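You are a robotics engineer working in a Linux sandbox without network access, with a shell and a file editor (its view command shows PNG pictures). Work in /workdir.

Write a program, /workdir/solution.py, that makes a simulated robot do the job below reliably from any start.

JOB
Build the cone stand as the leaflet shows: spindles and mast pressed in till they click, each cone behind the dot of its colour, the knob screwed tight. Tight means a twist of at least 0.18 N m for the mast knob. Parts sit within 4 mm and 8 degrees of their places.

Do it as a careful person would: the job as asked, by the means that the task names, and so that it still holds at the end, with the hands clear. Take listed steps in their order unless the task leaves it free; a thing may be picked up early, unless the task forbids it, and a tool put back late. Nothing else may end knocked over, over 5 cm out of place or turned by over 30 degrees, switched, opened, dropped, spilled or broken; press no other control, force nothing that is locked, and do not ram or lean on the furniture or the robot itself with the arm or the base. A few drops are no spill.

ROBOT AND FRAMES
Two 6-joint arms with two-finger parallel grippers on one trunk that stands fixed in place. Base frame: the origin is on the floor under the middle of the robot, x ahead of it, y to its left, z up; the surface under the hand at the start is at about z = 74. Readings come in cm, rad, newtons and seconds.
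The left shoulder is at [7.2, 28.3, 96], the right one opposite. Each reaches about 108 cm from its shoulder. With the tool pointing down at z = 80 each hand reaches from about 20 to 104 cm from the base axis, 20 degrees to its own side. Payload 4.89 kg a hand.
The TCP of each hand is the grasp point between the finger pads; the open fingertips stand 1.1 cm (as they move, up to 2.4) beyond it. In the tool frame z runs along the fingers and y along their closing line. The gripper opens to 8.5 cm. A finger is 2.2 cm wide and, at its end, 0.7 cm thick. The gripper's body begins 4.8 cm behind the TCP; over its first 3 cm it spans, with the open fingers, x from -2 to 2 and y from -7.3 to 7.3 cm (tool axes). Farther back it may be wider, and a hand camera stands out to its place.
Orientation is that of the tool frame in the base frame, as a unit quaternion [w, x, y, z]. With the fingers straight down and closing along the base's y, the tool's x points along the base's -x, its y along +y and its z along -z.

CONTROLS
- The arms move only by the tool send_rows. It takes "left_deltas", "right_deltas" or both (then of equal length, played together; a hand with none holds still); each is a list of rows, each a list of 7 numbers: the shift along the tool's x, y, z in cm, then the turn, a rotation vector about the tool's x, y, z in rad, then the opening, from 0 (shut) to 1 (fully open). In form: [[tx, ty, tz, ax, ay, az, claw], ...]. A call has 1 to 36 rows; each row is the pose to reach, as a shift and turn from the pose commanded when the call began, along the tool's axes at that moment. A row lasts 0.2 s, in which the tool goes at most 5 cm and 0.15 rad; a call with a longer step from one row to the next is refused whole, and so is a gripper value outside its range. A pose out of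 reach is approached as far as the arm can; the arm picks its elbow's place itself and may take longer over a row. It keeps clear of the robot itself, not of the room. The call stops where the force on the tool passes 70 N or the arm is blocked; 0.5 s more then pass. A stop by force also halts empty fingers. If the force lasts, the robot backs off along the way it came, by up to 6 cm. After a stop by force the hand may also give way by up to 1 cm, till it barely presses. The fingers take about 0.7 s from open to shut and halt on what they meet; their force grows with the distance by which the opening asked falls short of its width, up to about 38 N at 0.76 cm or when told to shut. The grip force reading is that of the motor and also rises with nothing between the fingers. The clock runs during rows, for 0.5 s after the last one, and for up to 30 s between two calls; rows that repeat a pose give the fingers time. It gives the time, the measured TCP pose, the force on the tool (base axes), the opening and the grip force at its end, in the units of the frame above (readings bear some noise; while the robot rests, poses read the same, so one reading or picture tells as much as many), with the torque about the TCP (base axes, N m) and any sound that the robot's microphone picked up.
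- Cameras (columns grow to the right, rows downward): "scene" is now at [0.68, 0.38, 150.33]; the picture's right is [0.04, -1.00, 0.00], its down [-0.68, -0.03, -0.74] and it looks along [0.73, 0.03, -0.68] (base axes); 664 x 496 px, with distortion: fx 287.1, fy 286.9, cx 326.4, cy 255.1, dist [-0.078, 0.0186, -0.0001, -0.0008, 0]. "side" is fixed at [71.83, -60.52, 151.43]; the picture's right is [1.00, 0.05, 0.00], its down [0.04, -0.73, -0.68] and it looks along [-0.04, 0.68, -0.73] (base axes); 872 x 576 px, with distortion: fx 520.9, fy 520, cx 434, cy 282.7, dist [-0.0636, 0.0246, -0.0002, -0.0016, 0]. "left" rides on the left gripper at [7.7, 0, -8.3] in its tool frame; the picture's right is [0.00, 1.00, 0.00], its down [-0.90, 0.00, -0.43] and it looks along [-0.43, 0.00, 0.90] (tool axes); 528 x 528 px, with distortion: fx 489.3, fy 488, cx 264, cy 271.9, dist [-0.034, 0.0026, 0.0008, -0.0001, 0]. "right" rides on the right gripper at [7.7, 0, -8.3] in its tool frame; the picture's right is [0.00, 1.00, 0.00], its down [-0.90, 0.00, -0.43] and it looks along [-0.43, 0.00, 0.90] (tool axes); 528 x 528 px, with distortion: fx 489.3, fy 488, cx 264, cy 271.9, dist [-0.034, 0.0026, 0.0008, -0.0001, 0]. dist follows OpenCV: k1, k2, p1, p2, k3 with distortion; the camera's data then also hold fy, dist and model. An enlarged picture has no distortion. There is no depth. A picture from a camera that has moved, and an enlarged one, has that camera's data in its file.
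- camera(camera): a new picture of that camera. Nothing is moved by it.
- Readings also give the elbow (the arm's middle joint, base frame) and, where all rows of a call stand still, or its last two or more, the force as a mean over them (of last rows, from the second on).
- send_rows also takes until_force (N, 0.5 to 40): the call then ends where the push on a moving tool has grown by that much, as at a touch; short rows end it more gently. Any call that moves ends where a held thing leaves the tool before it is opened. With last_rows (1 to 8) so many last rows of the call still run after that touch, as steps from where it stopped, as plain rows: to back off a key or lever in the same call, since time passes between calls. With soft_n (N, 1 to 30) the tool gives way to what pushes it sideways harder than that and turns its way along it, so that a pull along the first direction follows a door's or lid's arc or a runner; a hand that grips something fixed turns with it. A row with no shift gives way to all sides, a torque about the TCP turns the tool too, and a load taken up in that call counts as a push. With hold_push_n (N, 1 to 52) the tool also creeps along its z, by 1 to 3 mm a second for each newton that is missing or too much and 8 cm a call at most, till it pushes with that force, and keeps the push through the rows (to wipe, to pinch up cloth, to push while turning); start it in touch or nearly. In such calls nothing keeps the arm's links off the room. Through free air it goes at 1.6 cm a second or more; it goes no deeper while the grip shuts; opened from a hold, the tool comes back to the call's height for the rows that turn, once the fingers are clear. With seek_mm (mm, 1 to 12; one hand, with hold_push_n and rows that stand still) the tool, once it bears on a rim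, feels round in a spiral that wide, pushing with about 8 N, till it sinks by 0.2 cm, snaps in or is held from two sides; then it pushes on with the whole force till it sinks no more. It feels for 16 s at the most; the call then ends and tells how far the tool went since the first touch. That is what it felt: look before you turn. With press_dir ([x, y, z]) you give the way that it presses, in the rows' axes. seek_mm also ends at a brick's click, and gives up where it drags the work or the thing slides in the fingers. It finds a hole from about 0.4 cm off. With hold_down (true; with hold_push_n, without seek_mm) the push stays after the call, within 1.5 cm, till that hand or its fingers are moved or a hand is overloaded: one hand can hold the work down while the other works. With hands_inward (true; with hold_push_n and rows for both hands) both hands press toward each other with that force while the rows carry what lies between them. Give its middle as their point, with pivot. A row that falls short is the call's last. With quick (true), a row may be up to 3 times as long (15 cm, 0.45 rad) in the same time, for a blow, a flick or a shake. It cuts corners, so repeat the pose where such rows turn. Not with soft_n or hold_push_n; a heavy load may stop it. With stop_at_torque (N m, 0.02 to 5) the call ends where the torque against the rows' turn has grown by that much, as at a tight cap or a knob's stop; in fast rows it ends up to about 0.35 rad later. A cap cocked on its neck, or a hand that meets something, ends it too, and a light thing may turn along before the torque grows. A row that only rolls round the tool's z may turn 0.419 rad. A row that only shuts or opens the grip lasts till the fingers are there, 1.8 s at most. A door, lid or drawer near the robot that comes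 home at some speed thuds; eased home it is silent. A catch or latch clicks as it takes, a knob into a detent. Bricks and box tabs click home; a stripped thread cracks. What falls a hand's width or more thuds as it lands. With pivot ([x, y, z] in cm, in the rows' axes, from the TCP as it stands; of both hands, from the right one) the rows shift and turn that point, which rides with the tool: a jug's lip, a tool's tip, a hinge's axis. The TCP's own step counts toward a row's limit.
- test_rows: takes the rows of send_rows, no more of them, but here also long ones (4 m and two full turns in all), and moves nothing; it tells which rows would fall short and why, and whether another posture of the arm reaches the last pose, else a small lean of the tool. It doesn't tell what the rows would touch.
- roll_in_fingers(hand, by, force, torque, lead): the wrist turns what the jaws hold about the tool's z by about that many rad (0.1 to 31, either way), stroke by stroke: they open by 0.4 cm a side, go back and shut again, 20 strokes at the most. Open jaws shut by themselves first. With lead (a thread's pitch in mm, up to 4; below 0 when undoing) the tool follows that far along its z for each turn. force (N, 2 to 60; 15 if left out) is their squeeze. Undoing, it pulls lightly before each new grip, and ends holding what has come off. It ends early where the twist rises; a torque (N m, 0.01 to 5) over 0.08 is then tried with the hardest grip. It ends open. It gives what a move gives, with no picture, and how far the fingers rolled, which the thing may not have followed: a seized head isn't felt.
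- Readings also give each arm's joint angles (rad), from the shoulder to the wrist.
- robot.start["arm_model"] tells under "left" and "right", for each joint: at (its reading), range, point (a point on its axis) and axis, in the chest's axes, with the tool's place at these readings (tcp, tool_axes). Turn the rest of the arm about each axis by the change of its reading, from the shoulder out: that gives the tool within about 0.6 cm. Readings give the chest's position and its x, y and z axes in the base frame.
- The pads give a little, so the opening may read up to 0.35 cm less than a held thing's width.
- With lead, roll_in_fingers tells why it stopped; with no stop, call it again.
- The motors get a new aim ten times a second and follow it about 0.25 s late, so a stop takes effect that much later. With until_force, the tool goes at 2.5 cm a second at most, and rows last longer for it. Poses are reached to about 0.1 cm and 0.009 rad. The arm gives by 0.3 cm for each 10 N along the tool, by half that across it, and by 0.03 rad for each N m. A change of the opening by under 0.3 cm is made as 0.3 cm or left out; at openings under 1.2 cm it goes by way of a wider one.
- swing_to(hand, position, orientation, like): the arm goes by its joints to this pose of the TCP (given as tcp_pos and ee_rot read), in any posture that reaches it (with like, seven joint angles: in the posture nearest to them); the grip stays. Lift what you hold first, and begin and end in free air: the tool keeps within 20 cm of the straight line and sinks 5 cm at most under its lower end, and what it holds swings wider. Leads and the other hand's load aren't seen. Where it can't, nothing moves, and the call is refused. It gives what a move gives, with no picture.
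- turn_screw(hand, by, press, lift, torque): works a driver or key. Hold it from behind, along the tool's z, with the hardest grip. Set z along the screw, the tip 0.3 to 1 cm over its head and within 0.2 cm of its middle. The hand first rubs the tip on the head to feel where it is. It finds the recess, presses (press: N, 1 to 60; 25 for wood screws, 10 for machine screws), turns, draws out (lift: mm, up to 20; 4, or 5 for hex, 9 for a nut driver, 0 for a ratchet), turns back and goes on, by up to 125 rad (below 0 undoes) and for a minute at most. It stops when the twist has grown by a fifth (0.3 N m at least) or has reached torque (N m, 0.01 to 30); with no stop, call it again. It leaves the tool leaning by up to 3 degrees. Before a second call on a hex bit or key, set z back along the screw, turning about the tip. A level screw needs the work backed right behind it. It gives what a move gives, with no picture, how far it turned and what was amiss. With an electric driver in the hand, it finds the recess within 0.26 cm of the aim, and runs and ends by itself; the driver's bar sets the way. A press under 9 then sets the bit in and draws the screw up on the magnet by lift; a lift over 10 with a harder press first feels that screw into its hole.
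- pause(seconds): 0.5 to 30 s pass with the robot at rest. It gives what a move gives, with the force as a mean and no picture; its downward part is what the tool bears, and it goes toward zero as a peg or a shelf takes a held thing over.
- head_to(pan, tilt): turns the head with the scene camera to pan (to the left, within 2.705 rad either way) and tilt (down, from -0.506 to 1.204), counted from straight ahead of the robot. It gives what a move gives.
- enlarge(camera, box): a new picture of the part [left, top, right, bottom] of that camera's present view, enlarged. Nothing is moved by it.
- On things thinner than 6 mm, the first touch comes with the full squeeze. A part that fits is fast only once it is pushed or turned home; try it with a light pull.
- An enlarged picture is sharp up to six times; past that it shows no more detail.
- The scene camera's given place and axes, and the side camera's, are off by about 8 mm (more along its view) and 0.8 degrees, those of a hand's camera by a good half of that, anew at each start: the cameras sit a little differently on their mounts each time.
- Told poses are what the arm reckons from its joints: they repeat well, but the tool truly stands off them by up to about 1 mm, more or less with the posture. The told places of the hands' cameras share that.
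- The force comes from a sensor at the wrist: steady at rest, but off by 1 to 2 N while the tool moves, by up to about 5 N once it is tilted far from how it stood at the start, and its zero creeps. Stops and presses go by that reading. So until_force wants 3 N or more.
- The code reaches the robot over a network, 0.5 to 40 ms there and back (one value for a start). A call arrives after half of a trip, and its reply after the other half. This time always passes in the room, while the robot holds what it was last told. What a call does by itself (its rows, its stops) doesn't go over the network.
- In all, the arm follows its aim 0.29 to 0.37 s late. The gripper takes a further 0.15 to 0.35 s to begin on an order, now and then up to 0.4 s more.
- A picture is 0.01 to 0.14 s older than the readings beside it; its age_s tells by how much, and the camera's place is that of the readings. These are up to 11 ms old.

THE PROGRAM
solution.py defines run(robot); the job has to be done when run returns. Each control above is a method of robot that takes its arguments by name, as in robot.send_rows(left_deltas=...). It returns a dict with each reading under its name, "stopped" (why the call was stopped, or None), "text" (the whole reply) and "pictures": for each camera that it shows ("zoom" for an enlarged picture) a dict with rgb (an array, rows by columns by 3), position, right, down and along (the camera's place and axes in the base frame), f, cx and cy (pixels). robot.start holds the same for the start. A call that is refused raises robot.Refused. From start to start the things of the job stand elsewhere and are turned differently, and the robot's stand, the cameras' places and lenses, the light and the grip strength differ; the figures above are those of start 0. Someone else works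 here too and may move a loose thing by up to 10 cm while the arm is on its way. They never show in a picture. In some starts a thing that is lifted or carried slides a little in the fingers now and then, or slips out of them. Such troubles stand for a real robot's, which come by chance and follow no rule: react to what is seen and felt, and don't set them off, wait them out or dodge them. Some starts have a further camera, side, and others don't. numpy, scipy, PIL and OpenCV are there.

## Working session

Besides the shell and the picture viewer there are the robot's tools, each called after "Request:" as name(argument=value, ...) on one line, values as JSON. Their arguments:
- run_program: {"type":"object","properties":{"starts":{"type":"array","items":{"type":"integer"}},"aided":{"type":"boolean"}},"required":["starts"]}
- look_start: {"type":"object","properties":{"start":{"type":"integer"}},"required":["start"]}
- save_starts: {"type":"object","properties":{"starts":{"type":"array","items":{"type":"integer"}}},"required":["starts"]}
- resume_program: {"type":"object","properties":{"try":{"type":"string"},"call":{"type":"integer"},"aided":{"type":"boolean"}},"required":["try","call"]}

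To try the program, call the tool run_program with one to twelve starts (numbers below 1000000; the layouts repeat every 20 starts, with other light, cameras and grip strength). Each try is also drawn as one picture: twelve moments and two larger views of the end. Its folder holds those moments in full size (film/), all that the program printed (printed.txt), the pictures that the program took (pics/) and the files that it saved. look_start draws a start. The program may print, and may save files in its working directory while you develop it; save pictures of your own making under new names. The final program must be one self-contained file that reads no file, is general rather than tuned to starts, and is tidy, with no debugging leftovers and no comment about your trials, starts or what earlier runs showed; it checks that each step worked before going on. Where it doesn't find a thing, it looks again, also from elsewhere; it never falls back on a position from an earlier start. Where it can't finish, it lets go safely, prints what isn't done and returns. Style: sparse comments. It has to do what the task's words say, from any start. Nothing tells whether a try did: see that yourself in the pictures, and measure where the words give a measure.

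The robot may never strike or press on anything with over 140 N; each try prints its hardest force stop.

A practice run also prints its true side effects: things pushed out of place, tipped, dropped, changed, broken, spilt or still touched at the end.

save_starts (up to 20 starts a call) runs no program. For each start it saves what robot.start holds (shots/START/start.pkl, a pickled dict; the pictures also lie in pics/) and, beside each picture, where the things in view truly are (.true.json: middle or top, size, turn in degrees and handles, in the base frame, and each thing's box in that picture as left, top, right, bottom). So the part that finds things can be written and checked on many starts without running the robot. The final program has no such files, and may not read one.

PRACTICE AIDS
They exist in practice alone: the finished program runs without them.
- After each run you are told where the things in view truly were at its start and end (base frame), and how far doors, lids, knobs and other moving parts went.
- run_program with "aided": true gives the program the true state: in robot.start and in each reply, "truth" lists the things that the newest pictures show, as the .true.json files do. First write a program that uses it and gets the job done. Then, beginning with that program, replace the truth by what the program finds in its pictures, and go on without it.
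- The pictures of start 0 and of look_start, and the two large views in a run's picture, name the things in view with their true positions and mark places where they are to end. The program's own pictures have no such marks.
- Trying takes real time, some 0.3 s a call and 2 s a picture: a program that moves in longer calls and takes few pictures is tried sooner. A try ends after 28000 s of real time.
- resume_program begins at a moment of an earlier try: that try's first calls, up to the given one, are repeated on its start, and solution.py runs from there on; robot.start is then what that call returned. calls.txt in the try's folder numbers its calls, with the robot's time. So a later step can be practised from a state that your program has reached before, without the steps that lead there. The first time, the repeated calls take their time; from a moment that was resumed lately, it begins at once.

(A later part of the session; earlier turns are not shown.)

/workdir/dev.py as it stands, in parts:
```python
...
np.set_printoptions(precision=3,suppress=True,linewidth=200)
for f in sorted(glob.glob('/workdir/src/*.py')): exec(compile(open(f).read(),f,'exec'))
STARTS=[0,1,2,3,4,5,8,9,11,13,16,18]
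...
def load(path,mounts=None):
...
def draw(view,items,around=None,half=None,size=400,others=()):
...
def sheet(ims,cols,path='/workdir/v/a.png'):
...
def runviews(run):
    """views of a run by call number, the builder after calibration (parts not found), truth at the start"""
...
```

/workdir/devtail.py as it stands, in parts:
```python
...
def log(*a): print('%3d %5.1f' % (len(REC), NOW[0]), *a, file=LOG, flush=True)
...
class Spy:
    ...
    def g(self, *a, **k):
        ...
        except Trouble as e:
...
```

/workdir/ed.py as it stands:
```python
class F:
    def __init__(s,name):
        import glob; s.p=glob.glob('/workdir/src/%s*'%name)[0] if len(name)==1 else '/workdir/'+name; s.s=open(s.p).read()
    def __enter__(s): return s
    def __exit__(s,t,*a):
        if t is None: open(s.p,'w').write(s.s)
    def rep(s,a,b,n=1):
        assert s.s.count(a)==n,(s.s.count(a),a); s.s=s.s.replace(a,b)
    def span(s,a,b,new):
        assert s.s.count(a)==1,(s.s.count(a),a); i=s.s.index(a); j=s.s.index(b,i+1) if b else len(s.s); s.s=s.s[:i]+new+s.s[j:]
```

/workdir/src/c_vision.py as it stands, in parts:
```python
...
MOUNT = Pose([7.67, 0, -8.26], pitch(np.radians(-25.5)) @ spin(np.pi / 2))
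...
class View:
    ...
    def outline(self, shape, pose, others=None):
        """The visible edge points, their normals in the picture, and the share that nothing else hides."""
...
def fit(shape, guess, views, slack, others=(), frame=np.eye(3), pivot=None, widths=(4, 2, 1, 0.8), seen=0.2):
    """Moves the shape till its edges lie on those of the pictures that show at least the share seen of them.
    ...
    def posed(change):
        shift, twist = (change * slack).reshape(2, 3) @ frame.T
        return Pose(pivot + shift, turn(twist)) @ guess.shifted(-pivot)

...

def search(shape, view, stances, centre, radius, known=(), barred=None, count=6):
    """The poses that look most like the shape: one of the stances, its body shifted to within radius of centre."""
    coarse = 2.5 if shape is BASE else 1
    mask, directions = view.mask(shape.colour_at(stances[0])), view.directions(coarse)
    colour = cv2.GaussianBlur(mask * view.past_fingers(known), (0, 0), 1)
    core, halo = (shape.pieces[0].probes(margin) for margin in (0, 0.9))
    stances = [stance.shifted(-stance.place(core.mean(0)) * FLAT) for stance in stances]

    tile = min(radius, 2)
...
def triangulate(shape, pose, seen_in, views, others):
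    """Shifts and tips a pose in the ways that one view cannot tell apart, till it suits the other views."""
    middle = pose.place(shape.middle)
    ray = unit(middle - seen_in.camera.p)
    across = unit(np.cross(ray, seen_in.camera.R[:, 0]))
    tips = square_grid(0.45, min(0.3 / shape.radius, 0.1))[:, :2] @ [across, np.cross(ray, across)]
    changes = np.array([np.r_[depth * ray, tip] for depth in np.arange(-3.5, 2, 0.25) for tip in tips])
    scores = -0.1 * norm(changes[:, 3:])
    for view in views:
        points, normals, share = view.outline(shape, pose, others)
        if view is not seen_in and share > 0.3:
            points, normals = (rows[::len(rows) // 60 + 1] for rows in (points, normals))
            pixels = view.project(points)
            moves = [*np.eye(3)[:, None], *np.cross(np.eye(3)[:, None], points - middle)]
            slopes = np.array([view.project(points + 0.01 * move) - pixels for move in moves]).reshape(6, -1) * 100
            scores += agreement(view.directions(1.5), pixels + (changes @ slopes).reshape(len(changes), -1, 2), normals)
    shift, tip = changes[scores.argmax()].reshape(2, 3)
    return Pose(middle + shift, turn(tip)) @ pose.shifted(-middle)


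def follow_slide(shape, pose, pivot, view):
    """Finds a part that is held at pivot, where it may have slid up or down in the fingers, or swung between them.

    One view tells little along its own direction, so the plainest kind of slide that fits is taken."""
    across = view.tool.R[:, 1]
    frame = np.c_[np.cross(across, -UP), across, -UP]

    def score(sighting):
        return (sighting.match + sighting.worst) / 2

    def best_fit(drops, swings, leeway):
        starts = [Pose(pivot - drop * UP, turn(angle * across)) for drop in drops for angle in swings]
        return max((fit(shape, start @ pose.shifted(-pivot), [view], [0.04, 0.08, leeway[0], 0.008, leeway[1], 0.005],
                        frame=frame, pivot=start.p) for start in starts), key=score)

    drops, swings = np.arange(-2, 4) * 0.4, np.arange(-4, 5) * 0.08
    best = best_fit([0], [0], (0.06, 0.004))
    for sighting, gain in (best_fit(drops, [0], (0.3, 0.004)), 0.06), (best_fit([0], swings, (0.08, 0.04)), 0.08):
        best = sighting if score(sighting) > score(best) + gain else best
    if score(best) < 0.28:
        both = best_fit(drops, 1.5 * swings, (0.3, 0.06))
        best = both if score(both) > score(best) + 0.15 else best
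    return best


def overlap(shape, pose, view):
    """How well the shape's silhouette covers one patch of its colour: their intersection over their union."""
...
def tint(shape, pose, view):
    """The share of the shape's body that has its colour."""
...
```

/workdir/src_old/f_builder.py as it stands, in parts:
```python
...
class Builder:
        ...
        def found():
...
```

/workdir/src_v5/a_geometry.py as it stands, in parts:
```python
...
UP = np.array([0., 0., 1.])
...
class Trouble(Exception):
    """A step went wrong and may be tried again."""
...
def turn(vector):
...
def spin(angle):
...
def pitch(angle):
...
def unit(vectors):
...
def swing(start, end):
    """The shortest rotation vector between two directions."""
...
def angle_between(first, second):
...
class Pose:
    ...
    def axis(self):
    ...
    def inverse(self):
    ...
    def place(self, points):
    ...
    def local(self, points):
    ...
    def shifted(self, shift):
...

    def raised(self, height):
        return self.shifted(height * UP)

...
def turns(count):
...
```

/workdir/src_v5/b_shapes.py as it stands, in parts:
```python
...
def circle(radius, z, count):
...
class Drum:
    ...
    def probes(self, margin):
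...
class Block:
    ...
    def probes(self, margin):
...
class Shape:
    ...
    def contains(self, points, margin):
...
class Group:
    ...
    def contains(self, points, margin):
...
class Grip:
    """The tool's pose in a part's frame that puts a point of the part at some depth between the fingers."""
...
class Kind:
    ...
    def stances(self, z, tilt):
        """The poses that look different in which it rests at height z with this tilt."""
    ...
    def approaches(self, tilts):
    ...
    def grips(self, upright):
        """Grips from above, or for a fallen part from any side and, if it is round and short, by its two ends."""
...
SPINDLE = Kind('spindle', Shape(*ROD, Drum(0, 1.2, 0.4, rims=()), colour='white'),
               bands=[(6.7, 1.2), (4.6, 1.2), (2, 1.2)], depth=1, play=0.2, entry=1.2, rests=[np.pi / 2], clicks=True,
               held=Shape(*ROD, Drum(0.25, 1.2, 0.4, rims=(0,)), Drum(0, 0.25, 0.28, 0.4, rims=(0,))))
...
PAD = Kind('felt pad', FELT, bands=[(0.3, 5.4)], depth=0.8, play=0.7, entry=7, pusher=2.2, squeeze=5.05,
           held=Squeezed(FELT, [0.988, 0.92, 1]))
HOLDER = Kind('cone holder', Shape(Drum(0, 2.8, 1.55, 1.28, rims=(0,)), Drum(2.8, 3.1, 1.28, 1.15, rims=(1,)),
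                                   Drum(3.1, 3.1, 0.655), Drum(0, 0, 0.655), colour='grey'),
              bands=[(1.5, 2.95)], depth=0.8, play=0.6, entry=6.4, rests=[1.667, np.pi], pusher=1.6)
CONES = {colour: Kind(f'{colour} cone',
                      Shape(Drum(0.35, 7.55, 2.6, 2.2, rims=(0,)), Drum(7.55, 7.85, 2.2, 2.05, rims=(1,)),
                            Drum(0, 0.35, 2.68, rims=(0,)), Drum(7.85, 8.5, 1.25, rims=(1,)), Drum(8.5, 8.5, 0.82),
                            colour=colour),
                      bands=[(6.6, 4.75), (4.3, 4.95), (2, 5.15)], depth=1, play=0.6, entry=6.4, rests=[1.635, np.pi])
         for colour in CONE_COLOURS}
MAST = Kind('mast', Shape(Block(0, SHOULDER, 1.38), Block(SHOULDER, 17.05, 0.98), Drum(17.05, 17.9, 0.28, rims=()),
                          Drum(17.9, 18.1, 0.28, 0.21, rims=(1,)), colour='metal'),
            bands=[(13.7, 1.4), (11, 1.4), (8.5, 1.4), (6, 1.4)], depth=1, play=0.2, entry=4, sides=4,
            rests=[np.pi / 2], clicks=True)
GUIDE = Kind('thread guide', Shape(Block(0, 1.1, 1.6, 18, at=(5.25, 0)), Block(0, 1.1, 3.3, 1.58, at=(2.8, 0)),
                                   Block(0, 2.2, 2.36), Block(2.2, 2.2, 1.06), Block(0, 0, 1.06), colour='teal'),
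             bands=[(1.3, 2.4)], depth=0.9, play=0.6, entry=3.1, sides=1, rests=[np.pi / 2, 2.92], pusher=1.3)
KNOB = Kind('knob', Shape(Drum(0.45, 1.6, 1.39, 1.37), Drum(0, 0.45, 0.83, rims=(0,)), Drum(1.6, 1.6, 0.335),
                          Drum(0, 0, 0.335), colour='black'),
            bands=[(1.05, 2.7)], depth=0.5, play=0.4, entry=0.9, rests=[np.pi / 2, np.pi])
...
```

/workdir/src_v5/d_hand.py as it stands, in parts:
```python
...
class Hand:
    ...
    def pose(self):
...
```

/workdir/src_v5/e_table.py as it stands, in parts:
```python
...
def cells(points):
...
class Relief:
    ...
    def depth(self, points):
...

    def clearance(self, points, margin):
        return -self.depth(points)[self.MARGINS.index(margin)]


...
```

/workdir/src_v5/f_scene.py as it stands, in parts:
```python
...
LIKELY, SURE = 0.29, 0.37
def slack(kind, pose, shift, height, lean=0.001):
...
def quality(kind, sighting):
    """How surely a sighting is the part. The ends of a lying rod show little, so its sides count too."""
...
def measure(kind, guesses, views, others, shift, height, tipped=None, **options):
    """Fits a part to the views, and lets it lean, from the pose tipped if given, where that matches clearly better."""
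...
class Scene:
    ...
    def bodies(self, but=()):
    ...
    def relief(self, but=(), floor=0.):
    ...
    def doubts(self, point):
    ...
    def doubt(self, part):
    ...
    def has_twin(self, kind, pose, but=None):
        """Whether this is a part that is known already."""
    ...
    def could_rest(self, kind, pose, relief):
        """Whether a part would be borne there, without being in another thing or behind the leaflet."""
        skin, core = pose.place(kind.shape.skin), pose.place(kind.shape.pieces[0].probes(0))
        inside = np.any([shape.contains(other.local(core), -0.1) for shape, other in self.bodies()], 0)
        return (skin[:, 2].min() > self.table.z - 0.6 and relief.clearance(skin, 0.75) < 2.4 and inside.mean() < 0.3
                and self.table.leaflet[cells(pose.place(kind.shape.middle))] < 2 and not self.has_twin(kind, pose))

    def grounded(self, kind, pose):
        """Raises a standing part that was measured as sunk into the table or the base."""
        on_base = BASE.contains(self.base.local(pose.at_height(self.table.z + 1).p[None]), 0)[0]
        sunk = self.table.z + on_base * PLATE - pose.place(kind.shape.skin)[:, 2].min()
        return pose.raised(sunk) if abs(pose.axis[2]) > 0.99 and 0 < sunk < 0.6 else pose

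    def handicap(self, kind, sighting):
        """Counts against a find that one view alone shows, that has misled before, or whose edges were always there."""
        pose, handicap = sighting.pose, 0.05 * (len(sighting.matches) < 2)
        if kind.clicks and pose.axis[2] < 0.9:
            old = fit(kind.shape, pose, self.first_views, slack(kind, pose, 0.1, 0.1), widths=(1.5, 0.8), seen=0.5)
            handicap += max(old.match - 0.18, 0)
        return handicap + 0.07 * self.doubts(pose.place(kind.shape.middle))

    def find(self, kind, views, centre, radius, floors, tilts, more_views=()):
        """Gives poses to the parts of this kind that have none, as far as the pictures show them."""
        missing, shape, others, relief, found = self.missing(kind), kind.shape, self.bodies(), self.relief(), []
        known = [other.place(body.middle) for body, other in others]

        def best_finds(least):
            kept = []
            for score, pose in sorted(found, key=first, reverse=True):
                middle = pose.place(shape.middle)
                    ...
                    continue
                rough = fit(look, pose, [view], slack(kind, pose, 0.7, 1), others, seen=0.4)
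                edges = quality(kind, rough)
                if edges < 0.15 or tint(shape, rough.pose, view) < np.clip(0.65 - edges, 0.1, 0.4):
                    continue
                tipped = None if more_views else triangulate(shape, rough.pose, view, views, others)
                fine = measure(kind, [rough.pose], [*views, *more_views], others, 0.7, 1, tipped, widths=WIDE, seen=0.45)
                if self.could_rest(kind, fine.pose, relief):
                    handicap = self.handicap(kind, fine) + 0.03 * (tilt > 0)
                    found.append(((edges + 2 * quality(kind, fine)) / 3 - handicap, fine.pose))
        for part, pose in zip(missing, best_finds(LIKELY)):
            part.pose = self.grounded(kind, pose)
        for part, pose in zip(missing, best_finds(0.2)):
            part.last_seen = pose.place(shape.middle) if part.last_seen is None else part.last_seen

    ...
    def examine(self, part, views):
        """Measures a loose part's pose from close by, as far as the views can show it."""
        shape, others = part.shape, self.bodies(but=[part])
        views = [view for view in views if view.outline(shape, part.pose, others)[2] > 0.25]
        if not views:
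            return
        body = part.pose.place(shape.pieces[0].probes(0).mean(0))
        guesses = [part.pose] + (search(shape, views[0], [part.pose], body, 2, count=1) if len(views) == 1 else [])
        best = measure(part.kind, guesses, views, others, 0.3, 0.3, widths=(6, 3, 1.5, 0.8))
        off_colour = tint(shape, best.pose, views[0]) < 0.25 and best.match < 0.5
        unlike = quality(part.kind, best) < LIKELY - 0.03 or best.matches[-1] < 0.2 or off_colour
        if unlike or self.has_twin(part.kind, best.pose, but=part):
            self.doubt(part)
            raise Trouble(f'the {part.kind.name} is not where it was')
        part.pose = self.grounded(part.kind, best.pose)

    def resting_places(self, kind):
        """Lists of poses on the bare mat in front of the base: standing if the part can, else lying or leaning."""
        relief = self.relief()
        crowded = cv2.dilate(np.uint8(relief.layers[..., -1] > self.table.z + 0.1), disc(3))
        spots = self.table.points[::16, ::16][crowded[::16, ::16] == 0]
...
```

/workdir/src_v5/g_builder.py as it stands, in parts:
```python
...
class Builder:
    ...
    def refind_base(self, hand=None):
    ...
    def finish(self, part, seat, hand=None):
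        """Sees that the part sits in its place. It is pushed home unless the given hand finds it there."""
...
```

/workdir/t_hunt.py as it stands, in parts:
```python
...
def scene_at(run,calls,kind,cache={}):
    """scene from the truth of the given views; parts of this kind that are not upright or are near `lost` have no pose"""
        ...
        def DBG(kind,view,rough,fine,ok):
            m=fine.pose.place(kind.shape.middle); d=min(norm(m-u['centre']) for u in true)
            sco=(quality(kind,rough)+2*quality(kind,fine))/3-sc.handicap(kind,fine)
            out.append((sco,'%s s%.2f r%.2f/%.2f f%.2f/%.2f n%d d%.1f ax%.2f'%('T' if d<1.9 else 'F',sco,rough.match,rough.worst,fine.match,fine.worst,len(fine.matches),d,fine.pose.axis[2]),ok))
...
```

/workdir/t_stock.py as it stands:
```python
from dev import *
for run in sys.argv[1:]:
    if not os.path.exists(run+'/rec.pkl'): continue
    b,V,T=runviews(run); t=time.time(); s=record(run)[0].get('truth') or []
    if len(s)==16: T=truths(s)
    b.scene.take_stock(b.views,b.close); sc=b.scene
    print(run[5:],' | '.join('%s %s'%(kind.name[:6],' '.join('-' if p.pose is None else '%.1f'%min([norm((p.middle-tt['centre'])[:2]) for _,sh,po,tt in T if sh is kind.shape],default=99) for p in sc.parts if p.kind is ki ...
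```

```bash
cd /workdir && python3 - <<'E'
from ed import F
with F('g') as f:
    f.rep('''        scene, kind = self.scene, hand.load.kind
        for attempt in range(5):''','''        scene, kind, refound = self.scene, hand.load.kind, False
        for attempt in range(5):''')
    f.rep('''            except BaseMoved:
                self.refind_base(hand)
                continue
            if self.insert''','''            except BaseMoved:  # Or out of sight of a leaning hand, if it has just been found.
                goal, refound = scene.base @ seat, not refound
                if refound:
                    self.refind_base(hand)
                    continue
            if self.insert''')
    f.rep("self.finish(part, seat, hand if sound else None)","self.finish(part, seat, hand if sound and angle_between(hand.pose.axis, -UP) < 0.55 else None)")
    f.rep("direct = ways if part.upright or kind.clicks else []","direct = [way for way in ways if way[2].on_axis and (part.upright or kind.clicks)]")
with F('f') as f:
    f.rep("else [0, *kind.rests[:1]]:","else [0, *kind.rests]:")
with F('e') as f:
    f.rep('''        cost = min(costs) + 0.4 * lever + 3.5 * (grip.opening - grip.width < 1.5)
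''','''        foot_unseen = angle_between(unit((grip.pose @ MOUNT).inverse().p), UP) > 0.42
        cost = min(costs) + 0.4 * lever + 3.5 * (grip.opening - grip.width < 1.5) + 2 * foot_unseen
''')
with F('b') as f:
    f.rep('''        self.point, self.width, self.depth = point, width, depth
''','''        self.point, self.width, self.depth, self.on_axis = point, width, depth, not point[:2].any()
''')
    f.rep('''    held: its shape as it shows in the hand
''','''    handles: points off its axis by which it can be shifted, each with its width there along x
    held: its shape as it shows in the hand
''')
    f.rep('''rests=(), held=None, pusher=0., squeeze=0.,
                 clicks=False):''','''rests=(), handles=(), held=None, pusher=0.,
                 squeeze=0., clicks=False):''')
    f.rep("self.sides, self.alike, self.rests = sides, turns(sides), rests","self.sides, self.alike, self.rests, self.handles = sides, turns(sides), rests, handles")
    f.rep('''        if not upright and self.sides > 4''','''        grips += [Grip(np.array(point), spin(np.pi / 2) @ R, width, 0.4, 1.7)
                  for (point, width), R in itertools.product(self.handles, self.approaches(tilts)) if not upright]
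        if not upright and self.sides > 4''')
    f.rep("rests=[np.pi / 2, 2.92], pusher=1.3)","rests=[np.pi / 2, 2.92], pusher=1.3,\n             handles=[((5.25, y, 0.55), 1.6) for y in (-7, -3.5, 3.5, 7)])")
E
python3 - <<'E'
from dev import *
for k in (SPINDLE,MAST,CONES['red'],GUIDE,KNOB,PAD,HOLDER):
    print(k.name,[round(float(angle_between(unit((g.pose@MOUNT).inverse().p),UP)),2) for g in k.grips(True)[::2]])
E
sleep 300; cat cal/b0.txt cal/b1.txt | wc -l
```

```text
spindle [0.15, 0.1, 0.06, 0.01, 0.04, 0.1, 0.15]
mast [0.37, 0.29, 0.21, 0.13, 0.05, 0.03, 0.11]
red cone [0.14, 0.1, 0.05, 0.0, 0.05, 0.11, 0.16]
thread guide [0.13, 0.14, 0.15, 0.16, 0.17, 0.19, 0.2, 0.13, 0.14, 0.15, 0.16, 0.17, 0.19, 0.2]
knob [0.13, 0.14, 0.15, 0.16, 0.17, 0.18, 0.19]
felt pad [0.21, 0.22, 0.22, 0.22, 0.22, 0.23, 0.23]
cone holder [0.12, 0.13, 0.14, 0.15, 0.17, 0.18, 0.2]
26
```

```bash
cd /workdir && sleep 560; cat cal/b0.txt cal/b1.txt | wc -l; tail -n 3 cal/b0.txt cal/b1.txt
```

```text
75
==> cal/b0.txt <==
026_start56 (272, 274) cone holder 1 1 1s
026_start56 (322, 324) yellow cone 1 1 0s
026_start56 (395, 397) knob 1 1 0s

==> cal/b1.txt <==
027_start68 (778, 780) cone holder 0 0 0s
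027_start68 (778, 780) red cone 0 0 0s
027_start68 (936, 938) cone holder 0 0 0s
```

```bash
cd /workdir && sleep 400; cat cal/b0.txt cal/b1.txt | wc -l; tail -n 3 cal/b0.txt cal/b1.txt; pgrep -f t_bench; cat > t_b2.py <<'E'
import pickle,numpy as np
R=sum([pickle.load(open('cal/bench%d.pkl'%k,'rb')) for k in (0,1)],[])
def old(x,name):
    rod=name in('spindle','mast') and x['ax']<.9
    return (x['edges']+2*x['q'])/3-.05*(x['n']<2)-rod*max(x['old']-.18,0)-.03*(x['tilt0']<.99)
def fmt(x,s): return 's%.2f st%d d%.1f dt%.0f ax%.2f iou%.2f/%.2f stab%.1f old%.2f n%d'%(s,x['stage'],x['d'],x['dt'],x['ax'],*x['iou'],x['st'],x['old'],x['n']) if x else '-'
if __name__=='__main__':
  for run,calls,name,true,C in R:
    C=[x for x in C if x['ok']]
    T=max([x for x in C if x['d']<1.3 and x['dt']<25],key=lambda x:old(x,name),default=None); Fa=max([x for x in C if x['d']>2.5],key=lambda x:old(x,name),default=None)
    if T and old(T,name)>.42 and not(Fa and old(Fa,name)>.27): continue
    if not true and not(Fa and old(Fa,name)>.22): continue
    print(run[1:].replace('start',''),calls,name[:9],[t for _,t in true],'T',fmt(T,T and old(T,name)),'| F',fmt(Fa,Fa and old(Fa,name)))
E
python3 t_b2.py
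```

```text
101
==> cal/b0.txt <==
027_start63 (648, 650) knob 1 1 0s
027_start63 (667, 669) thread guide 1 10 8s
027_start63 (671, 673) thread guide 1 58 102s

==> cal/b1.txt <==
027_start73 (407, 409) red cone 1 1 0s
027_start73 (445, 447) yellow cone 1 1 0s
027_start73 (499, 501) mast 1 245 157s
7683
7685
20_10 (84, 86) spindle [110] T s0.24 st0 d1.2 dt20 ax-0.00 iou0.36/0.64 stab1.3 old0.16 n2 | F s0.37 st1 d20.5 dt0 ax0.92 iou0.01/0.02 stab-0.8 old0.11 n1
20_10 (84, 86) felt pad [147] T - | F -
20_10 (94, 96) spindle [110] T - | F s0.24 st1 d17.4 dt0 ax0.18 iou0.02/0.04 stab-0.1 old0.17 n2
20_10 (312, 314) felt pad [180] T - | F s0.33 st1 d20.1 dt0 ax0.07 iou0.00/0.03 stab-1.1 old0.30 n2
20_10 (515, 517) mast [90] T s0.30 st0 d0.3 dt0 ax-0.00 iou0.64/0.87 stab1.1 old0.12 n2 | F s0.37 st1 d20.6 dt0 ax0.92 iou0.06/0.02 stab-3.7 old0.05 n1
20_10 (519, 521) mast [90] T s0.30 st0 d0.4 dt0 ax0.00 iou0.59/0.12 stab1.1 old0.12 n2 | F s0.21 st1 d3.4 dt0 ax0.00 iou0.53/0.11 stab1.1 old0.12 n2
20_10 (523, 525) mast [90] T s0.34 st0 d0.2 dt0 ax-0.00 iou0.77/0.92 stab1.1 old0.12 n2 | F s0.24 st0 d3.2 dt0 ax-0.00 iou0.64/0.75 stab1.1 old0.12 n2
20_10 (843, 845) thread gu [0] T s0.35 st0 d0.2 dt0 ax1.00 iou0.61/0.17 stab3.7 old0.09 n2 | F s0.16 st0 d7.4 dt0 ax1.00 iou0.27/0.09 stab3.8 old0.06 n2
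20_10 (873, 875) thread gu [35] T - | F s0.20 st0 d7.1 dt0 ax1.00 iou0.17/0.24 stab3.7 old0.09 n1
20_10 (877, 879) thread gu [35] T - | F s0.17 st1 d10.8 dt0 ax1.00 iou0.27/0.20 stab-1.0 old0.11 n2
20_10 (1004, 1006) knob [34] T s0.38 st1 d0.2 dt4 ax0.78 iou0.77/0.78 stab1.2 old0.10 n2 | F s0.02 st1 d18.3 dt0 ax0.92 iou0.09/0.22 stab1.1 old0.03 n1
20_10 (1080, 1082) knob [180] T - | F s0.16 st1 d18.7 dt0 ax0.07 iou0.00/0.33 stab-0.3 old0.08 n2
20_10 (1084, 1086) knob [180] T - | F s0.13 st1 d16.9 dt0 ax0.70 iou0.16/0.09 stab1.1 old0.05 n1
23_15 (409, 411) felt pad [180, 173] T - | F s0.17 st1 d7.0 dt0 ax0.92 iou0.30/0.15 stab0.3 old0.06 n2
23_15 (413, 415) felt pad [180, 173] T - | F s0.20 st1 d6.2 dt0 ax0.44 iou0.32/0.18 stab1.5 old0.04 n2
23_15 (417, 419) felt pad [180, 173] T - | F s0.31 st1 d5.3 dt0 ax0.70 iou0.13/0.20 stab1.3 old0.06 n1
23_15 (487, 489) felt pad [180, 173] T - | F s0.18 st1 d5.8 dt0 ax0.92 iou0.22/0.27 stab-0.5 old0.08 n2
23_15 (491, 493) felt pad [180, 173] T - | F s0.24 st1 d6.5 dt0 ax0.51 iou0.31/0.16 stab1.7 old0.03 n2
23_15 (495, 497) felt pad [180, 173] T - | F s0.19 st1 d5.2 dt0 ax0.98 iou0.25/0.21 stab-0.8 old0.05 n2
27_63 (94, 96) spindle [90] T s0.34 st1 d0.4 dt7 ax-0.13 iou0.02/0.02 stab0.7 old0.19 n2 | F s0.21 st1 d25.2 dt0 ax0.98 iou0.02/0.02 stab-0.3 old0.27 n2
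27_63 (368, 370) mast [90] T s0.30 st0 d0.1 dt0 ax0.00 iou0.62/0.64 stab0.9 old0.09 n2 | F s0.23 st0 d3.1 dt0 ax-0.00 iou0.54/0.53 stab0.9 old0.09 n2
27_63 (624, 626) thread gu [9] T s0.35 st0 d0.2 dt0 ax0.99 iou0.06/0.71 stab2.6 old0.05 n2 | F s0.13 st1 d9.1 dt0 ax1.00 iou0.00/0.43 stab-1.3 old0.07 n2
27_63 (628, 630) thread gu [9] T s0.40 st0 d0.1 dt1 ax0.99 iou0.14/0.66 stab3.5 old0.06 n2 | F -
27_63 (667, 669) thread gu [9] T s0.39 st0 d0.1 dt2 ax0.99 iou0.14/0.66 stab3.5 old0.06 n2 | F -
27_63 (671, 673) thread gu [9] T s0.36 st0 d0.1 dt1 ax0.99 iou0.68/0.64 stab3.1 old0.05 n2 | F s0.11 st1 d9.5 dt0 ax0.36 iou0.15/0.12 stab2.3 old0.07 n2
20_6 (96, 98) spindle [90] T - | F s0.22 st0 d19.1 dt0 ax0.99 iou0.02/0.01 stab-0.1 old0.09 n2
20_6 (96, 98) felt pad [177] T - | F s0.11 st1 d13.4 dt0 ax0.70 iou0.41/0.27 stab2.1 old0.12 n2
20_6 (156, 158) felt pad [180] T - | F s0.17 st1 d3.0 dt134 ax0.70 iou0.76/0.38 stab-1.1 old0.04 n2
20_6 (191, 193) felt pad [0, 180] T - | F s0.23 st1 d17.6 dt0 ax1.00 iou0.64/0.53 stab2.8 old0.17 n1
20_6 (195, 197) felt pad [0, 180] T - | F s0.24 st1 d15.1 dt0 ax-0.41 iou0.39/0.73 stab0.4 old0.23 n2
20_6 (199, 201) felt pad [0, 180] T - | F s0.35 st1 d15.0 dt0 ax-0.00 iou0.58/0.01 stab-1.6 old0.06 n1
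20_6 (228, 230) felt pad [0, 180, 23] T s0.31 st1 d0.3 dt0 ax0.92 iou0.75/0.72 stab2.7 old0.11 n2 | F s0.20 st1 d3.8 dt0 ax0.92 iou0.28/0.68 stab0.4 old0.11 n2
20_6 (436, 438) mast [90] T s0.34 st0 d0.1 dt0 ax0.00 iou0.11/0.14 stab2.0 old0.17 n2 | F s0.36 st1 d26.3 dt0 ax0.92 iou0.06/0.05 stab-1.8 old0.07 n1
20_6 (445, 447) mast [90] T s0.34 st0 d0.1 dt0 ax0.00 iou0.14/0.14 stab2.0 old0.15 n2 | F s0.27 st1 d7.6 dt0 ax0.07 iou0.08/0.08 stab2.4 old0.16 n2
20_6 (449, 451) mast [90] T s0.36 st0 d0.1 dt0 ax0.00 iou0.15/0.12 stab2.0 old0.15 n2 | F s0.29 st1 d14.5 dt0 ax0.18 iou0.07/0.05 stab-6.9 old0.18 n2
20_6 (569, 571) thread gu [5] T s0.42 st0 d0.1 dt1 ax1.00 iou0.11/0.64 stab3.8 old0.06 n2 | F -
20_6 (694, 696) knob [0] T - | F s0.07 st1 d103.0 dt0 ax0.31 iou0.50/0.02 stab0.3 old0.05 n2
20_6 (698, 700) knob [0] T - | F s0.18 st1 d103.2 dt0 ax0.07 iou0.14/0.29 stab0.7 old0.05 n2
20_6 (702, 704) knob [0] T - | F s0.16 st1 d113.7 dt0 ax0.36 iou0.00/0.19 stab-0.0 old0.13 n2
27_62 (57, 59) spindle [90] T s0.32 st1 d0.2 dt7 ax-0.12 iou0.54/0.54 stab0.8 old0.16 n2 | F s0.26 st1 d5.6 dt0 ax1.00 iou0.09/0.43 stab0.4 old0.05 n2
27_62 (154, 156) felt pad [25] T s0.39 st0 d0.1 dt0 ax0.91 iou0.96/0.95 stab2.5 old0.10 n2 | F -
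27_62 (267, 269) cone hold [94] T - | F s0.26 st1 d19.2 dt0 ax-0.10 iou0.01/0.02 stab-0.5 old0.29 n2
27_62 (271, 273) cone hold [94] T s0.46 st1 d0.1 dt5 ax-0.15 iou0.12/0.12 stab1.5 old0.05 n2 | F s0.28 st1 d23.0 dt0 ax0.07 iou0.03/0.05 stab1.2 old0.35 n2
27_62 (275, 277) cone hold [94] T s0.13 st1 d0.6 dt8 ax0.07 iou0.13/0.13 stab1.2 old0.07 n2 | F s0.25 st1 d7.6 dt0 ax0.07 iou0.02/0.06 stab1.4 old0.14 n1
27_62 (487, 489) thread gu [0] T s0.38 st0 d0.1 dt0 ax1.00 iou0.69/0.48 stab3.8 old0.55 n2 | F s0.21 st0 d4.6 dt0 ax1.00 iou0.30/0.25 stab3.8 old0.27 n2
27_62 (525, 527) knob [57] T - | F -
27_62 (529, 531) knob [57] T - | F s0.21 st1 d27.7 dt0 ax0.07 iou0.13/0.00 stab0.8 old0.15 n2
27_62 (533, 535) knob [57] T - | F s0.17 st1 d28.0 dt0 ax0.70 iou0.11/0.17 stab1.0 old0.03 n2
27_68 (75, 77) felt pad [160] T - | F -
27_68 (75, 77) spindle [91] T s0.12 st1 d1.0 dt22 ax0.36 iou0.03/0.03 stab0.8 old0.21 n2 | F s0.25 st1 d20.5 dt0 ax0.91 iou0.01/0.02 stab-0.3 old0.15 n1
27_68 (85, 87) spindle [91] T - | F s0.42 st1 d20.5 dt0 ax0.92 iou0.00/0.01 stab-0.9 old0.20 n1
27_68 (460, 462) felt pad [167, 35] T s0.40 st1 d0.1 dt1 ax0.81 iou0.93/0.92 stab1.7 old0.09 n2 | F s0.11 st1 d3.0 dt0 ax0.92 iou0.26/0.18 stab-0.5 old0.06 n2
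27_68 (525, 527) cone hold [60] T s0.41 st1 d0.1 dt0 ax0.50 iou0.08/0.75 stab1.2 old0.38 n2 | F s0.29 st0 d23.7 dt0 ax-0.10 iou0.03/0.04 stab1.2 old0.41 n2
27_68 (936, 938) mast [94] T s0.36 st0 d0.4 dt1 ax-0.06 iou0.85/0.84 stab0.9 old0.13 n2 | F s0.21 st0 d3.1 dt0 ax0.00 iou0.58/0.67 stab1.0 old0.12 n2
27_68 (978, 980) thread gu [0] T s0.41 st0 d0.1 dt0 ax1.00 iou0.34/0.70 stab3.8 old0.08 n2 | F s0.15 st0 d5.7 dt0 ax1.00 iou0.16/0.40 stab3.8 old0.10 n2
27_73 (92, 94) spindle [90] T s0.21 st0 d0.2 dt0 ax0.00 iou0.81/0.87 stab0.8 old0.11 n2 | F s0.38 st1 d22.8 dt0 ax0.92 iou0.02/0.02 stab-0.9 old0.09 n1
27_73 (101, 103) spindle [90] T - | F s0.34 st1 d26.6 dt0 ax0.92 iou0.03/0.01 stab-0.9 old0.16 n1
27_73 (109, 111) spindle [90] T - | F s0.31 st1 d35.1 dt0 ax0.92 iou0.00/0.02 stab-0.9 old0.07 n2
27_73 (499, 501) mast [94] T s0.31 st1 d0.1 dt0 ax-0.08 iou0.73/0.75 stab1.5 old0.08 n2 | F s0.30 st1 d20.3 dt0 ax0.00 iou0.08/0.05 stab-8.5 old0.15 n1
```

```bash
cd /workdir && pkill -f t_bench; python3 - <<'E'
from ed import F
with F('c') as f:
    f.rep("barred=None, count=6):","barred=None, count=10):")
with F('f') as f:
    f.span('''        """Whether a part would be borne there''','''    def grounded''','''        """Whether a part would be borne there, without toppling, being in another thing or behind the leaflet."""
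        skin, middle = pose.place(kind.shape.skin), pose.place(kind.shape.middle)
        core = pose.place(kind.shape.pieces[0].probes(0))
        inside = np.any([shape.contains(other.local(core), -0.1) for shape, other in self.bodies()], 0)
        gaps = relief.gaps(skin, 0.75)
        support = (skin[gaps < max(gaps.min(), 0) + 0.7] - middle) @ circle(1, 0, 12).T
        steady = abs(pose.axis[2]) > 0.99 or support.max(0).min() > -0.25
        return (skin[:, 2].min() > self.table.z - 0.6 and gaps.min() < 2.4 and steady and inside.mean() < 0.3
                and self.table.leaflet[cells(middle)] < 2 and not self.has_twin(kind, pose))

''')
    f.span('''    def handicap(self, kind, sighting):''','''    def find(self''','''    def handicap(self, kind, sighting, views):
        """Counts against a find that one view alone shows or that has misled before.

        Any long edge looks like a lying rod: it counts whether the edge is new, and whether the colour stands out."""
        pose, handicap = sighting.pose, 0.05 * (len(sighting.matches) < 2)
        if kind.clicks and pose.axis[2] < 0.9:
            old = fit(kind.shape, pose, self.first_views, slack(kind, pose, 0.1, 0.1), widths=(1.5, 0.8), seen=0.5)
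            handicap += max(old.match - 0.18, 0) - 0.25 * max(0, *(overlap(kind.shape, pose, v) - 0.3 for v in views))
        return handicap + 0.07 * self.doubts(pose.place(kind.shape.middle))

''')
    f.rep("self.handicap(kind, fine) +","self.handicap(kind, fine, views) +")
with F('e') as f:
    f.rep('''    def clearance(self, points, margin):
        return -self.depth(points)[self.MARGINS.index(margin)]
''','''    def gaps(self, points, margin):
        return points[:, 2] - self.layers[(*cells(points), self.MARGINS.index(margin))]

    def clearance(self, points, margin):
        return self.gaps(points, margin).min()
''')
with F('t_hunt.py') as f:
    f.rep("sc.handicap(kind,fine)","sc.handicap(kind,fine,views)")
E
cat > t_z2.py <<'E'
from t_hunt import *
sc,views,true=scene_at('027_start62',(596,),KNOB); v=views[0]; print(true)
ax=unit(np.array([.47,-.54,.7])); p=Pose([62.6,6.62,74.92],turn(swing(UP,ax)))
body=p.place(KNOB.shape.pieces[0].probes(0).mean(0)); others=sc.bodies(); ims=[draw(v,[(KNOB.shape,p)],p.p,4)]
g=[p]+search(KNOB.shape,v,[p],body,2,count=1)
s=measure(KNOB,g,[v],others,.3,.3,widths=(6,3,1.5,.8)); print(s.match,s.worst,s.pose.axis,s.pose.place(KNOB.shape.middle),tint(KNOB.shape,s.pose,v),overlap(KNOB.shape,s.pose,v)); ims.append(draw(v,[(KNOB.shape,s.pose)],p.p,4))
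c=np.array(true[0]['centre'])
s=max((fit(KNOB.shape,st.shifted(c-st.place(KNOB.shape.middle)),[v],slack(KNOB,st,.2,.2,.1),others) for st in KNOB.stances(74,np.radians(57))),key=lambda s:s.match);print(s.match,s.worst,s.pose.axis,s.pose.place(KNOB.shape.middle),tint(KNOB.shape,s.pose,v),overlap(KNOB.shape,s.pose,v)); ims.append(draw(v,[(KNOB.shape,s.pose)],p.p,4))
ims.append(draw(v,[],p.p,4)); sheet(ims,4)
E
python3 t_z2.py
```

```text
[{'name': 'mast knob', 'centre': [63.0, 6.5, 75.3], 'size': [2.7, 2.7, 1.6], 'yaw': -147.0, 'tilt': 57, 'foot_top_z': [73.5, 77.0]}]
0.2057275743854839 0.15828144461021446 [ 0.475 -0.535  0.699] [62.982  6.344 75.306] 0.6666667 0.4590846047156727
0.3819765545980254 0.1728833698262605 [ 0.541 -0.666  0.513] [62.986  6.38  75.115] 0.7951389 0.5315134484142915
```

View /workdir/v/a.png

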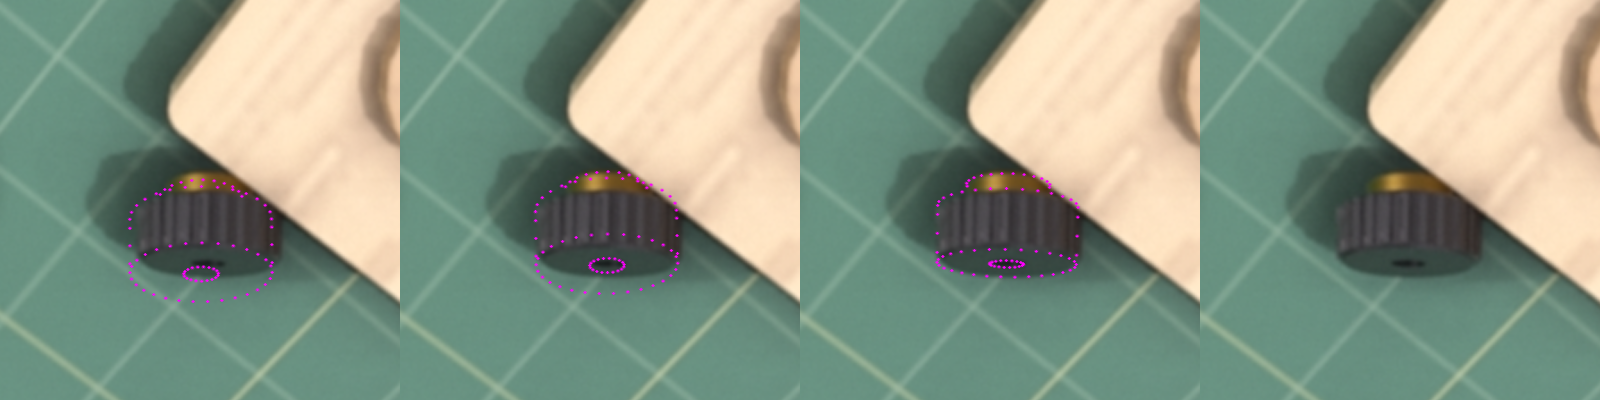

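```bash
cd /workdir && cat > t_z3.py <<'E'
from dev import *
import re
ims=[]
for run in '020_start6 020_start10 025_start51 026_start44 027_start62 027_start63 027_start68 027_start69 027_start73 027_start78'.split():
    rows=[]
    for l in open('runs/'+run+'/log.txt'):
        m=re.match(r' *(\d+) +\S+ examine (spindle|mast) \[([^]]*)\] ax\[([^]]*)\] yaw(\S+) .*tilt(\d+)',l)
        if m and 60<int(m[6])<120: rows.append(m)
    if not rows: continue
    b,V,T=runviews('runs/'+run)
    for m in rows[:4]:
        kind=SPINDLE if m[2]=='spindle' else MAST; n=int(m[1]); 
        if n not in V: continue
        v=V[n]; ax=unit(np.array(m[4].split(),float)); p=np.array(m[3].split(),float)
        R=spin(np.arctan2(ax[1],ax[0]))@pitch(np.arccos(ax[2])); P=Pose(p,R); mid=P.place(kind.shape.middle)
        out=[]
        for t in 0,np.pi:
            g=Pose(mid,spin(t))@P.shifted(-mid); s=measure(kind,[g],[v],[],.3,.3,widths=(6,3,1.5,.8)); out.append('%.2f/%.2f iou%.2f'%(s.match,s.worst,overlap(kind.shape,s.pose,v)))
        print(run,n,m[2],*out,sep='   ')
E
python3 t_z3.py
```

```text
020_start6   469   mast   0.43/0.04 iou0.00   0.18/0.02 iou0.00
020_start6   471   mast   0.40/0.02 iou0.00   0.16/0.02 iou0.00
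020_start6   477   mast   0.32/0.19 iou0.00   0.26/0.05 iou0.00
027_start62   61   spindle   0.70/0.36 iou0.89   0.53/0.16 iou0.84
027_start62   63   spindle   0.68/0.43 iou0.62   0.54/0.19 iou0.60
027_start62   78   spindle   0.79/0.43 iou0.95   0.60/0.22 iou0.89
027_start62   80   spindle   0.75/0.49 iou0.95   0.65/0.39 iou0.89
027_start63   99   spindle   0.71/0.39 iou0.04   0.53/0.14 iou0.04
027_start63   102   spindle   0.71/0.51 iou0.19   0.35/0.19 iou0.18
027_start63   116   spindle   0.75/0.47 iou0.91   0.54/0.15 iou0.87
027_start63   119   spindle   0.79/0.37 iou0.95   0.54/0.20 iou0.88
027_start68   941   mast   0.80/0.61 iou0.96   0.27/0.02 iou0.69
027_start68   943   mast   0.73/0.50 iou0.88   0.39/0.20 iou0.73
027_start69   80   spindle   0.76/0.47 iou0.92   0.59/0.17 iou0.86
027_start69   82   spindle   0.75/0.61 iou0.92   0.52/0.13 iou0.85
027_start69   367   mast   0.87/0.86 iou0.33   0.55/0.24 iou0.32
027_start69   370   mast   0.77/0.75 iou0.33   0.49/0.18 iou0.32
027_start73   211   spindle   0.77/0.35 iou0.92   0.56/0.10 iou0.86
027_start73   213   spindle   0.67/0.29 iou0.46   0.38/0.11 iou0.50
027_start73   504   mast   0.71/0.40 iou0.96   0.32/0.02 iou0.76
027_start73   507   mast   0.75/0.65 iou0.98   0.40/0.02 iou0.82
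027_start78   100   spindle   0.70/0.42 iou0.84   0.52/0.13 iou0.80
027_start78   102   spindle   0.66/0.55 iou0.80   0.50/0.21 iou0.77
027_start78   116   spindle   0.80/0.29 iou0.93   0.55/0.10 iou0.88
027_start78   118   spindle   0.81/0.25 iou0.91   0.53/0.12 iou0.86
```

```bash
cd /workdir && python3 - <<'E'
from ed import F
with F('f') as f:
    f.span('''        shape, others = part.shape, self.bodies(but=[part])
        views = [view''','''    def resting_places''','''        kind, shape, old, others = part.kind, part.shape, part.pose, self.bodies(but=[part])
        views = [view for view in views if view.outline(shape, old, others)[2] > 0.25]
        if not views:
            return
        body, fallen = old.place(shape.pieces[0].probes(0).mean(0)), abs(old.axis[2]) < 0.95
        guesses = [old] + (search(shape, views[0], [old], body, 2, count=1) if len(views) == 1 else [])
        if fallen:
            twists = [np.pi * UP] if kind.clicks else np.outer([-0.2, 0.2], unit(np.cross(old.axis, UP)))
            guesses += [guesses[-1].turned(twist, guesses[-1].place(shape.middle)) for twist in twists]
        best = measure(kind, guesses, views, others, 0.3, 0.3, widths=(6, 3, 1.5, 0.8))
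        likeness = quality(kind, best) + 0.25 * fallen * overlap(shape, best.pose, views[0])
        off_colour = tint(shape, best.pose, views[0]) < 0.25 and best.match < 0.5
        if likeness < LIKELY - 0.03 or best.matches[-1] < 0.2 or off_colour or self.has_twin(kind, best.pose, but=part):
            self.doubt(part)
            raise Trouble(f'the {kind.name} is not where it was')
        part.pose = self.grounded(kind, best.pose)
        if old.axis @ part.pose.axis < 0:
            raise Trouble(f'the {kind.name} lies the other way round')

''')
with F('a') as f:
    f.rep('''    def raised(self, height):''','''    def turned(self, twist, pivot):
        return Pose(pivot, turn(twist)) @ self.shifted(-pivot)

    def raised(self, height):''')
with F('c') as f:
    f.rep("return Pose(pivot + shift, turn(twist)) @ guess.shifted(-pivot)","return guess.turned(twist, pivot).shifted(shift)")
    f.rep("return Pose(middle + shift, turn(tip)) @ pose.shifted(-middle)","return pose.turned(tip, middle).shifted(shift)")
    f.span('''        starts = [Pose(pivot - drop''','''    drops, swings = np''','''        leeway = [0.04, 0.08, leeway[0], 0.008, leeway[1], 0.005]
        return max((fit(shape, pose.turned(angle * across, pivot).raised(-drop), [view], leeway, frame=frame,
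                        pivot=pivot - drop * UP) for drop in drops for angle in swings), key=score)

''')
E
export OMP_NUM_THREADS=1 OPENBLAS_NUM_THREADS=1
(python3 t_stock.py runs/024_* runs/025_* > cal/s0.txt 2>&1 &); python3 t_stock.py runs/026_* runs/027_* > cal/s1.txt 2>&1; sleep 20; cat cal/s0.txt cal/s1.txt
```

```text
024_start1 red co 0.1 | yellow 0.0 | blue c 0.1 | mast 0.0 | felt p 0.1 0.1 0.1 | spindl 0.1 0.1 0.1 | cone h 0.0 0.0 0.0 | thread 0.1 | knob 0.1 10s
024_start15 red co 0.2 | yellow 0.3 | blue c 0.2 | mast 0.2 | felt p 0.2 0.2 0.2 | spindl 38.2 0.3 0.2 | cone h 0.2 0.3 0.2 | thread 0.1 | knob 0.2 21s
024_start17 red co 0.0 | yellow 0.0 | blue c 0.1 | mast 0.1 | felt p 0.1 0.0 0.1 | spindl 0.1 0.1 0.1 | cone h 0.1 0.1 0.1 | thread 0.1 | knob 0.1 9s
024_start19 red co 0.2 | yellow 0.3 | blue c 0.2 | mast 0.1 | felt p 0.3 0.2 0.3 | spindl 0.2 0.2 0.2 | cone h 0.1 0.2 0.1 | thread 0.1 | knob 0.1 21s
025_start42 red co 0.1 | yellow 0.1 | blue c 0.1 | mast 0.1 | felt p 0.0 0.0 0.0 | spindl 0.1 0.1 0.0 | cone h 0.1 0.1 0.0 | thread 0.1 | knob 0.1 10s
025_start43 red co 0.1 | yellow 0.1 | blue c 0.2 | mast 0.1 | felt p 0.1 0.2 0.1 | spindl 0.0 0.1 0.0 | cone h 0.2 0.2 0.1 | thread 0.1 | knob 0.1 11s
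025_start48 red co 0.1 | yellow 0.2 | blue c 0.1 | mast 0.1 | felt p 0.2 0.1 0.2 | spindl 0.2 0.1 0.2 | cone h 0.1 0.1 0.1 | thread 0.1 | knob 0.2 19s
025_start51 red co 0.1 | yellow 0.2 | blue c 0.1 | mast 0.3 | felt p 0.1 0.1 0.1 | spindl 0.1 0.1 0.2 | cone h 0.1 0.1 0.0 | thread 0.1 | knob 0.1 24s
025_start53 red co 0.2 | yellow 0.2 | blue c 0.1 | mast 0.7 | felt p 0.1 0.1 0.1 | spindl 0.1 0.3 - | cone h 0.1 0.2 0.0 | thread 0.0 | knob 0.1 34s
026_start44 red co 0.1 | yellow 0.1 | blue c 0.1 | mast 0.0 | felt p 0.1 0.1 0.1 | spindl 0.0 0.0 0.1 | cone h 0.1 0.1 0.1 | thread 0.0 | knob 0.1 10s
026_start46 red co 0.0 | yellow 0.1 | blue c 0.1 | mast 0.1 | felt p 0.1 0.1 0.1 | spindl 0.0 0.1 0.5 | cone h 0.1 0.1 0.1 | thread 0.0 | knob 0.1 9s
026_start47 red co 0.0 | yellow 0.1 | blue c 0.0 | mast 0.7 | felt p 0.1 0.2 0.1 | spindl 0.1 0.0 0.0 | cone h 0.1 0.1 0.1 | thread 0.0 | knob 0.1 9s
026_start49 red co 0.1 | yellow 0.1 | blue c 0.0 | mast 0.0 | felt p 0.0 0.0 0.1 | spindl 0.1 0.1 0.1 | cone h 0.1 0.1 0.1 | thread 0.0 | knob 0.0 10s
026_start50 red co 0.1 | yellow 0.2 | blue c 0.1 | mast 0.7 | felt p 0.2 0.2 0.2 | spindl 0.3 0.0 0.1 | cone h 0.1 0.1 0.2 | thread 0.1 | knob 0.2 37s
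026_start56 red co 0.2 | yellow 0.3 | blue c 0.1 | mast 0.1 | felt p 0.3 0.2 0.2 | spindl 0.5 0.2 0.5 | cone h 0.2 33.6 0.4 | thread 0.1 | knob 0.0 34s
027_start62 red co 0.1 | yellow 0.1 | blue c 0.1 | mast 0.8 | felt p 0.1 0.1 0.1 | spindl 0.1 0.1 0.1 | cone h 0.1 0.1 0.1 | thread 0.2 | knob 0.1 17s
027_start63 red co 0.1 | yellow 0.2 | blue c 0.1 | mast 0.1 | felt p 0.1 0.1 0.1 | spindl 0.2 0.2 0.1 | cone h 0.1 0.1 0.0 | thread 0.1 | knob 0.1 10s
027_start68 red co 0.0 | yellow 0.1 | blue c 0.1 | mast 0.1 | felt p 0.1 0.1 0.1 | spindl 0.1 0.1 0.2 | cone h 0.1 0.1 0.0 | thread 0.1 | knob 0.2 10s
027_start69 red co 0.1 | yellow 0.2 | blue c 0.1 | mast 0.0 | felt p 0.1 0.1 0.1 | spindl 0.1 0.1 0.1 | cone h 0.0 0.1 0.0 | thread 0.0 | knob 0.1 10s
027_start73 red co 0.1 | yellow 0.1 | blue c 0.1 | mast 0.1 | felt p 0.1 0.1 0.1 | spindl 0.2 0.1 0.1 | cone h 0.0 0.1 0.1 | thread 0.1 | knob 0.1 11s
027_start78 red co 0.1 | yellow 0.1 | blue c 0.1 | mast 0.2 | felt p 0.0 0.1 0.0 | spindl 0.0 0.0 0.1 | cone h 0.1 0.1 0.1 | thread 0.1 | knob 0.0 27s
```

```bash
cd /workdir && sed -i "s#glob.glob('/workdir/src/\*.py')): exec#glob.glob('/workdir/'+__import__('os').environ.get('SRC','src')+'/*.py')): exec#" dev.py && export OMP_NUM_THREADS=1 OPENBLAS_NUM_THREADS=1; SRC=src_v5 python3 t_stock.py runs/024_start15 runs/026_start56 runs/025_start53; ./lg 024_start15 "find \('spindle" 330 | head -2; ./lg 026_start56 "find \('cone holder" 330 | head -2; ./lg 025_start53 "find \('spindle" 330 | head -3
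```

```text
024_start15 red co 0.2 | yellow 0.3 | blue c 0.2 | mast 0.2 | felt p 0.2 0.2 0.2 | spindl 0.3 0.2 0.1 | cone h 0.2 0.3 0.2 | thread 0.1 | knob 0.2 22s
026_start56 red co 0.2 | yellow 0.3 | blue c 0.1 | mast 0.1 | felt p 0.3 0.2 0.2 | spindl 0.5 0.2 0.5 | cone h 0.2 0.4 0.3 | thread 0.1 | knob 0.0 31s
025_start53 red co 0.2 | yellow 0.2 | blue c 0.1 | mast 0.7 | felt p 0.1 0.1 0.1 | spindl 0.1 0.3 - | cone h 0.1 0.2 0.0 | thread 0.0 | knob 0.1 31s
 38 64.1 find ('spindle', ['[77.31 40.14 74.63] ax[0 0. 1.] yaw-0 ERR[-0.19 -0.16 0.13] tilt0 yaw-90.0', '[68.89 40.2 74.51] ax[0. 0. 1.] yaw0 ERR[-0.12 -0.1 0.01] tilt0 yaw-90.0', '[60.38 40.24 74.54] ax[0 0. 1.] yaw0 ERR[-0.13 -0.06 0.04] tilt0 yaw-90.0'])
 38 64.7 find ('cone holder', ['[64.05 27.99 75.73] ax[ 0. 0 1.] yaw-0 ERR[-0.15 0.09 0.08] tilt0 yaw-96.0', '[79.83 30.19 75.32] ax[ 0.91 -0.39 -0.1 ] yaw157 ERR[-0.05 0.38 -0.13] tilt95 yaw-116.0', '[60.4 38.8 75.15] ax[ 0.39 0.92 -0.1 ] yaw-113 ERR[-0.2 -0.28 -0.3 ] tilt95 yaw154.0'])
274 568.5 find ('cone holder', ['[49.36 -3.63 74.07] ax[0. 0. 1.] yaw-0 ERR[-0.14 -0.03 0.12] tilt0 yaw100.0'])
 38 65.7 find ('spindle', ['[62.77 38.85 74.55] ax[0 0. 1.] yaw-0 ERR[-0.04 -0.05 0.05] tilt0 yaw-89.0', '[79.58 39.09 74.7 ] ax[ 0. 0 1.] yaw0 ERR[-0.23 -0.21 0.2 ] tilt0 yaw-89.0', 'None'])
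 44 112.4 find ('spindle', ['[62.77 38.85 74.55] ax[0 0. 1.] yaw-0 ERR[-0.04 -0.05 0.05] tilt0 yaw-89.0', '[79.58 39.09 74.7 ] ax[ 0. 0 1.] yaw0 ERR[-0.23 -0.21 0.2 ] tilt0 yaw-89.0', '[71.14 38.97 74.48] ax[0. 0. 1.] yaw-0 ERR[-0.16 -0.13 -0.02] tilt0 yaw-89.0'])
```

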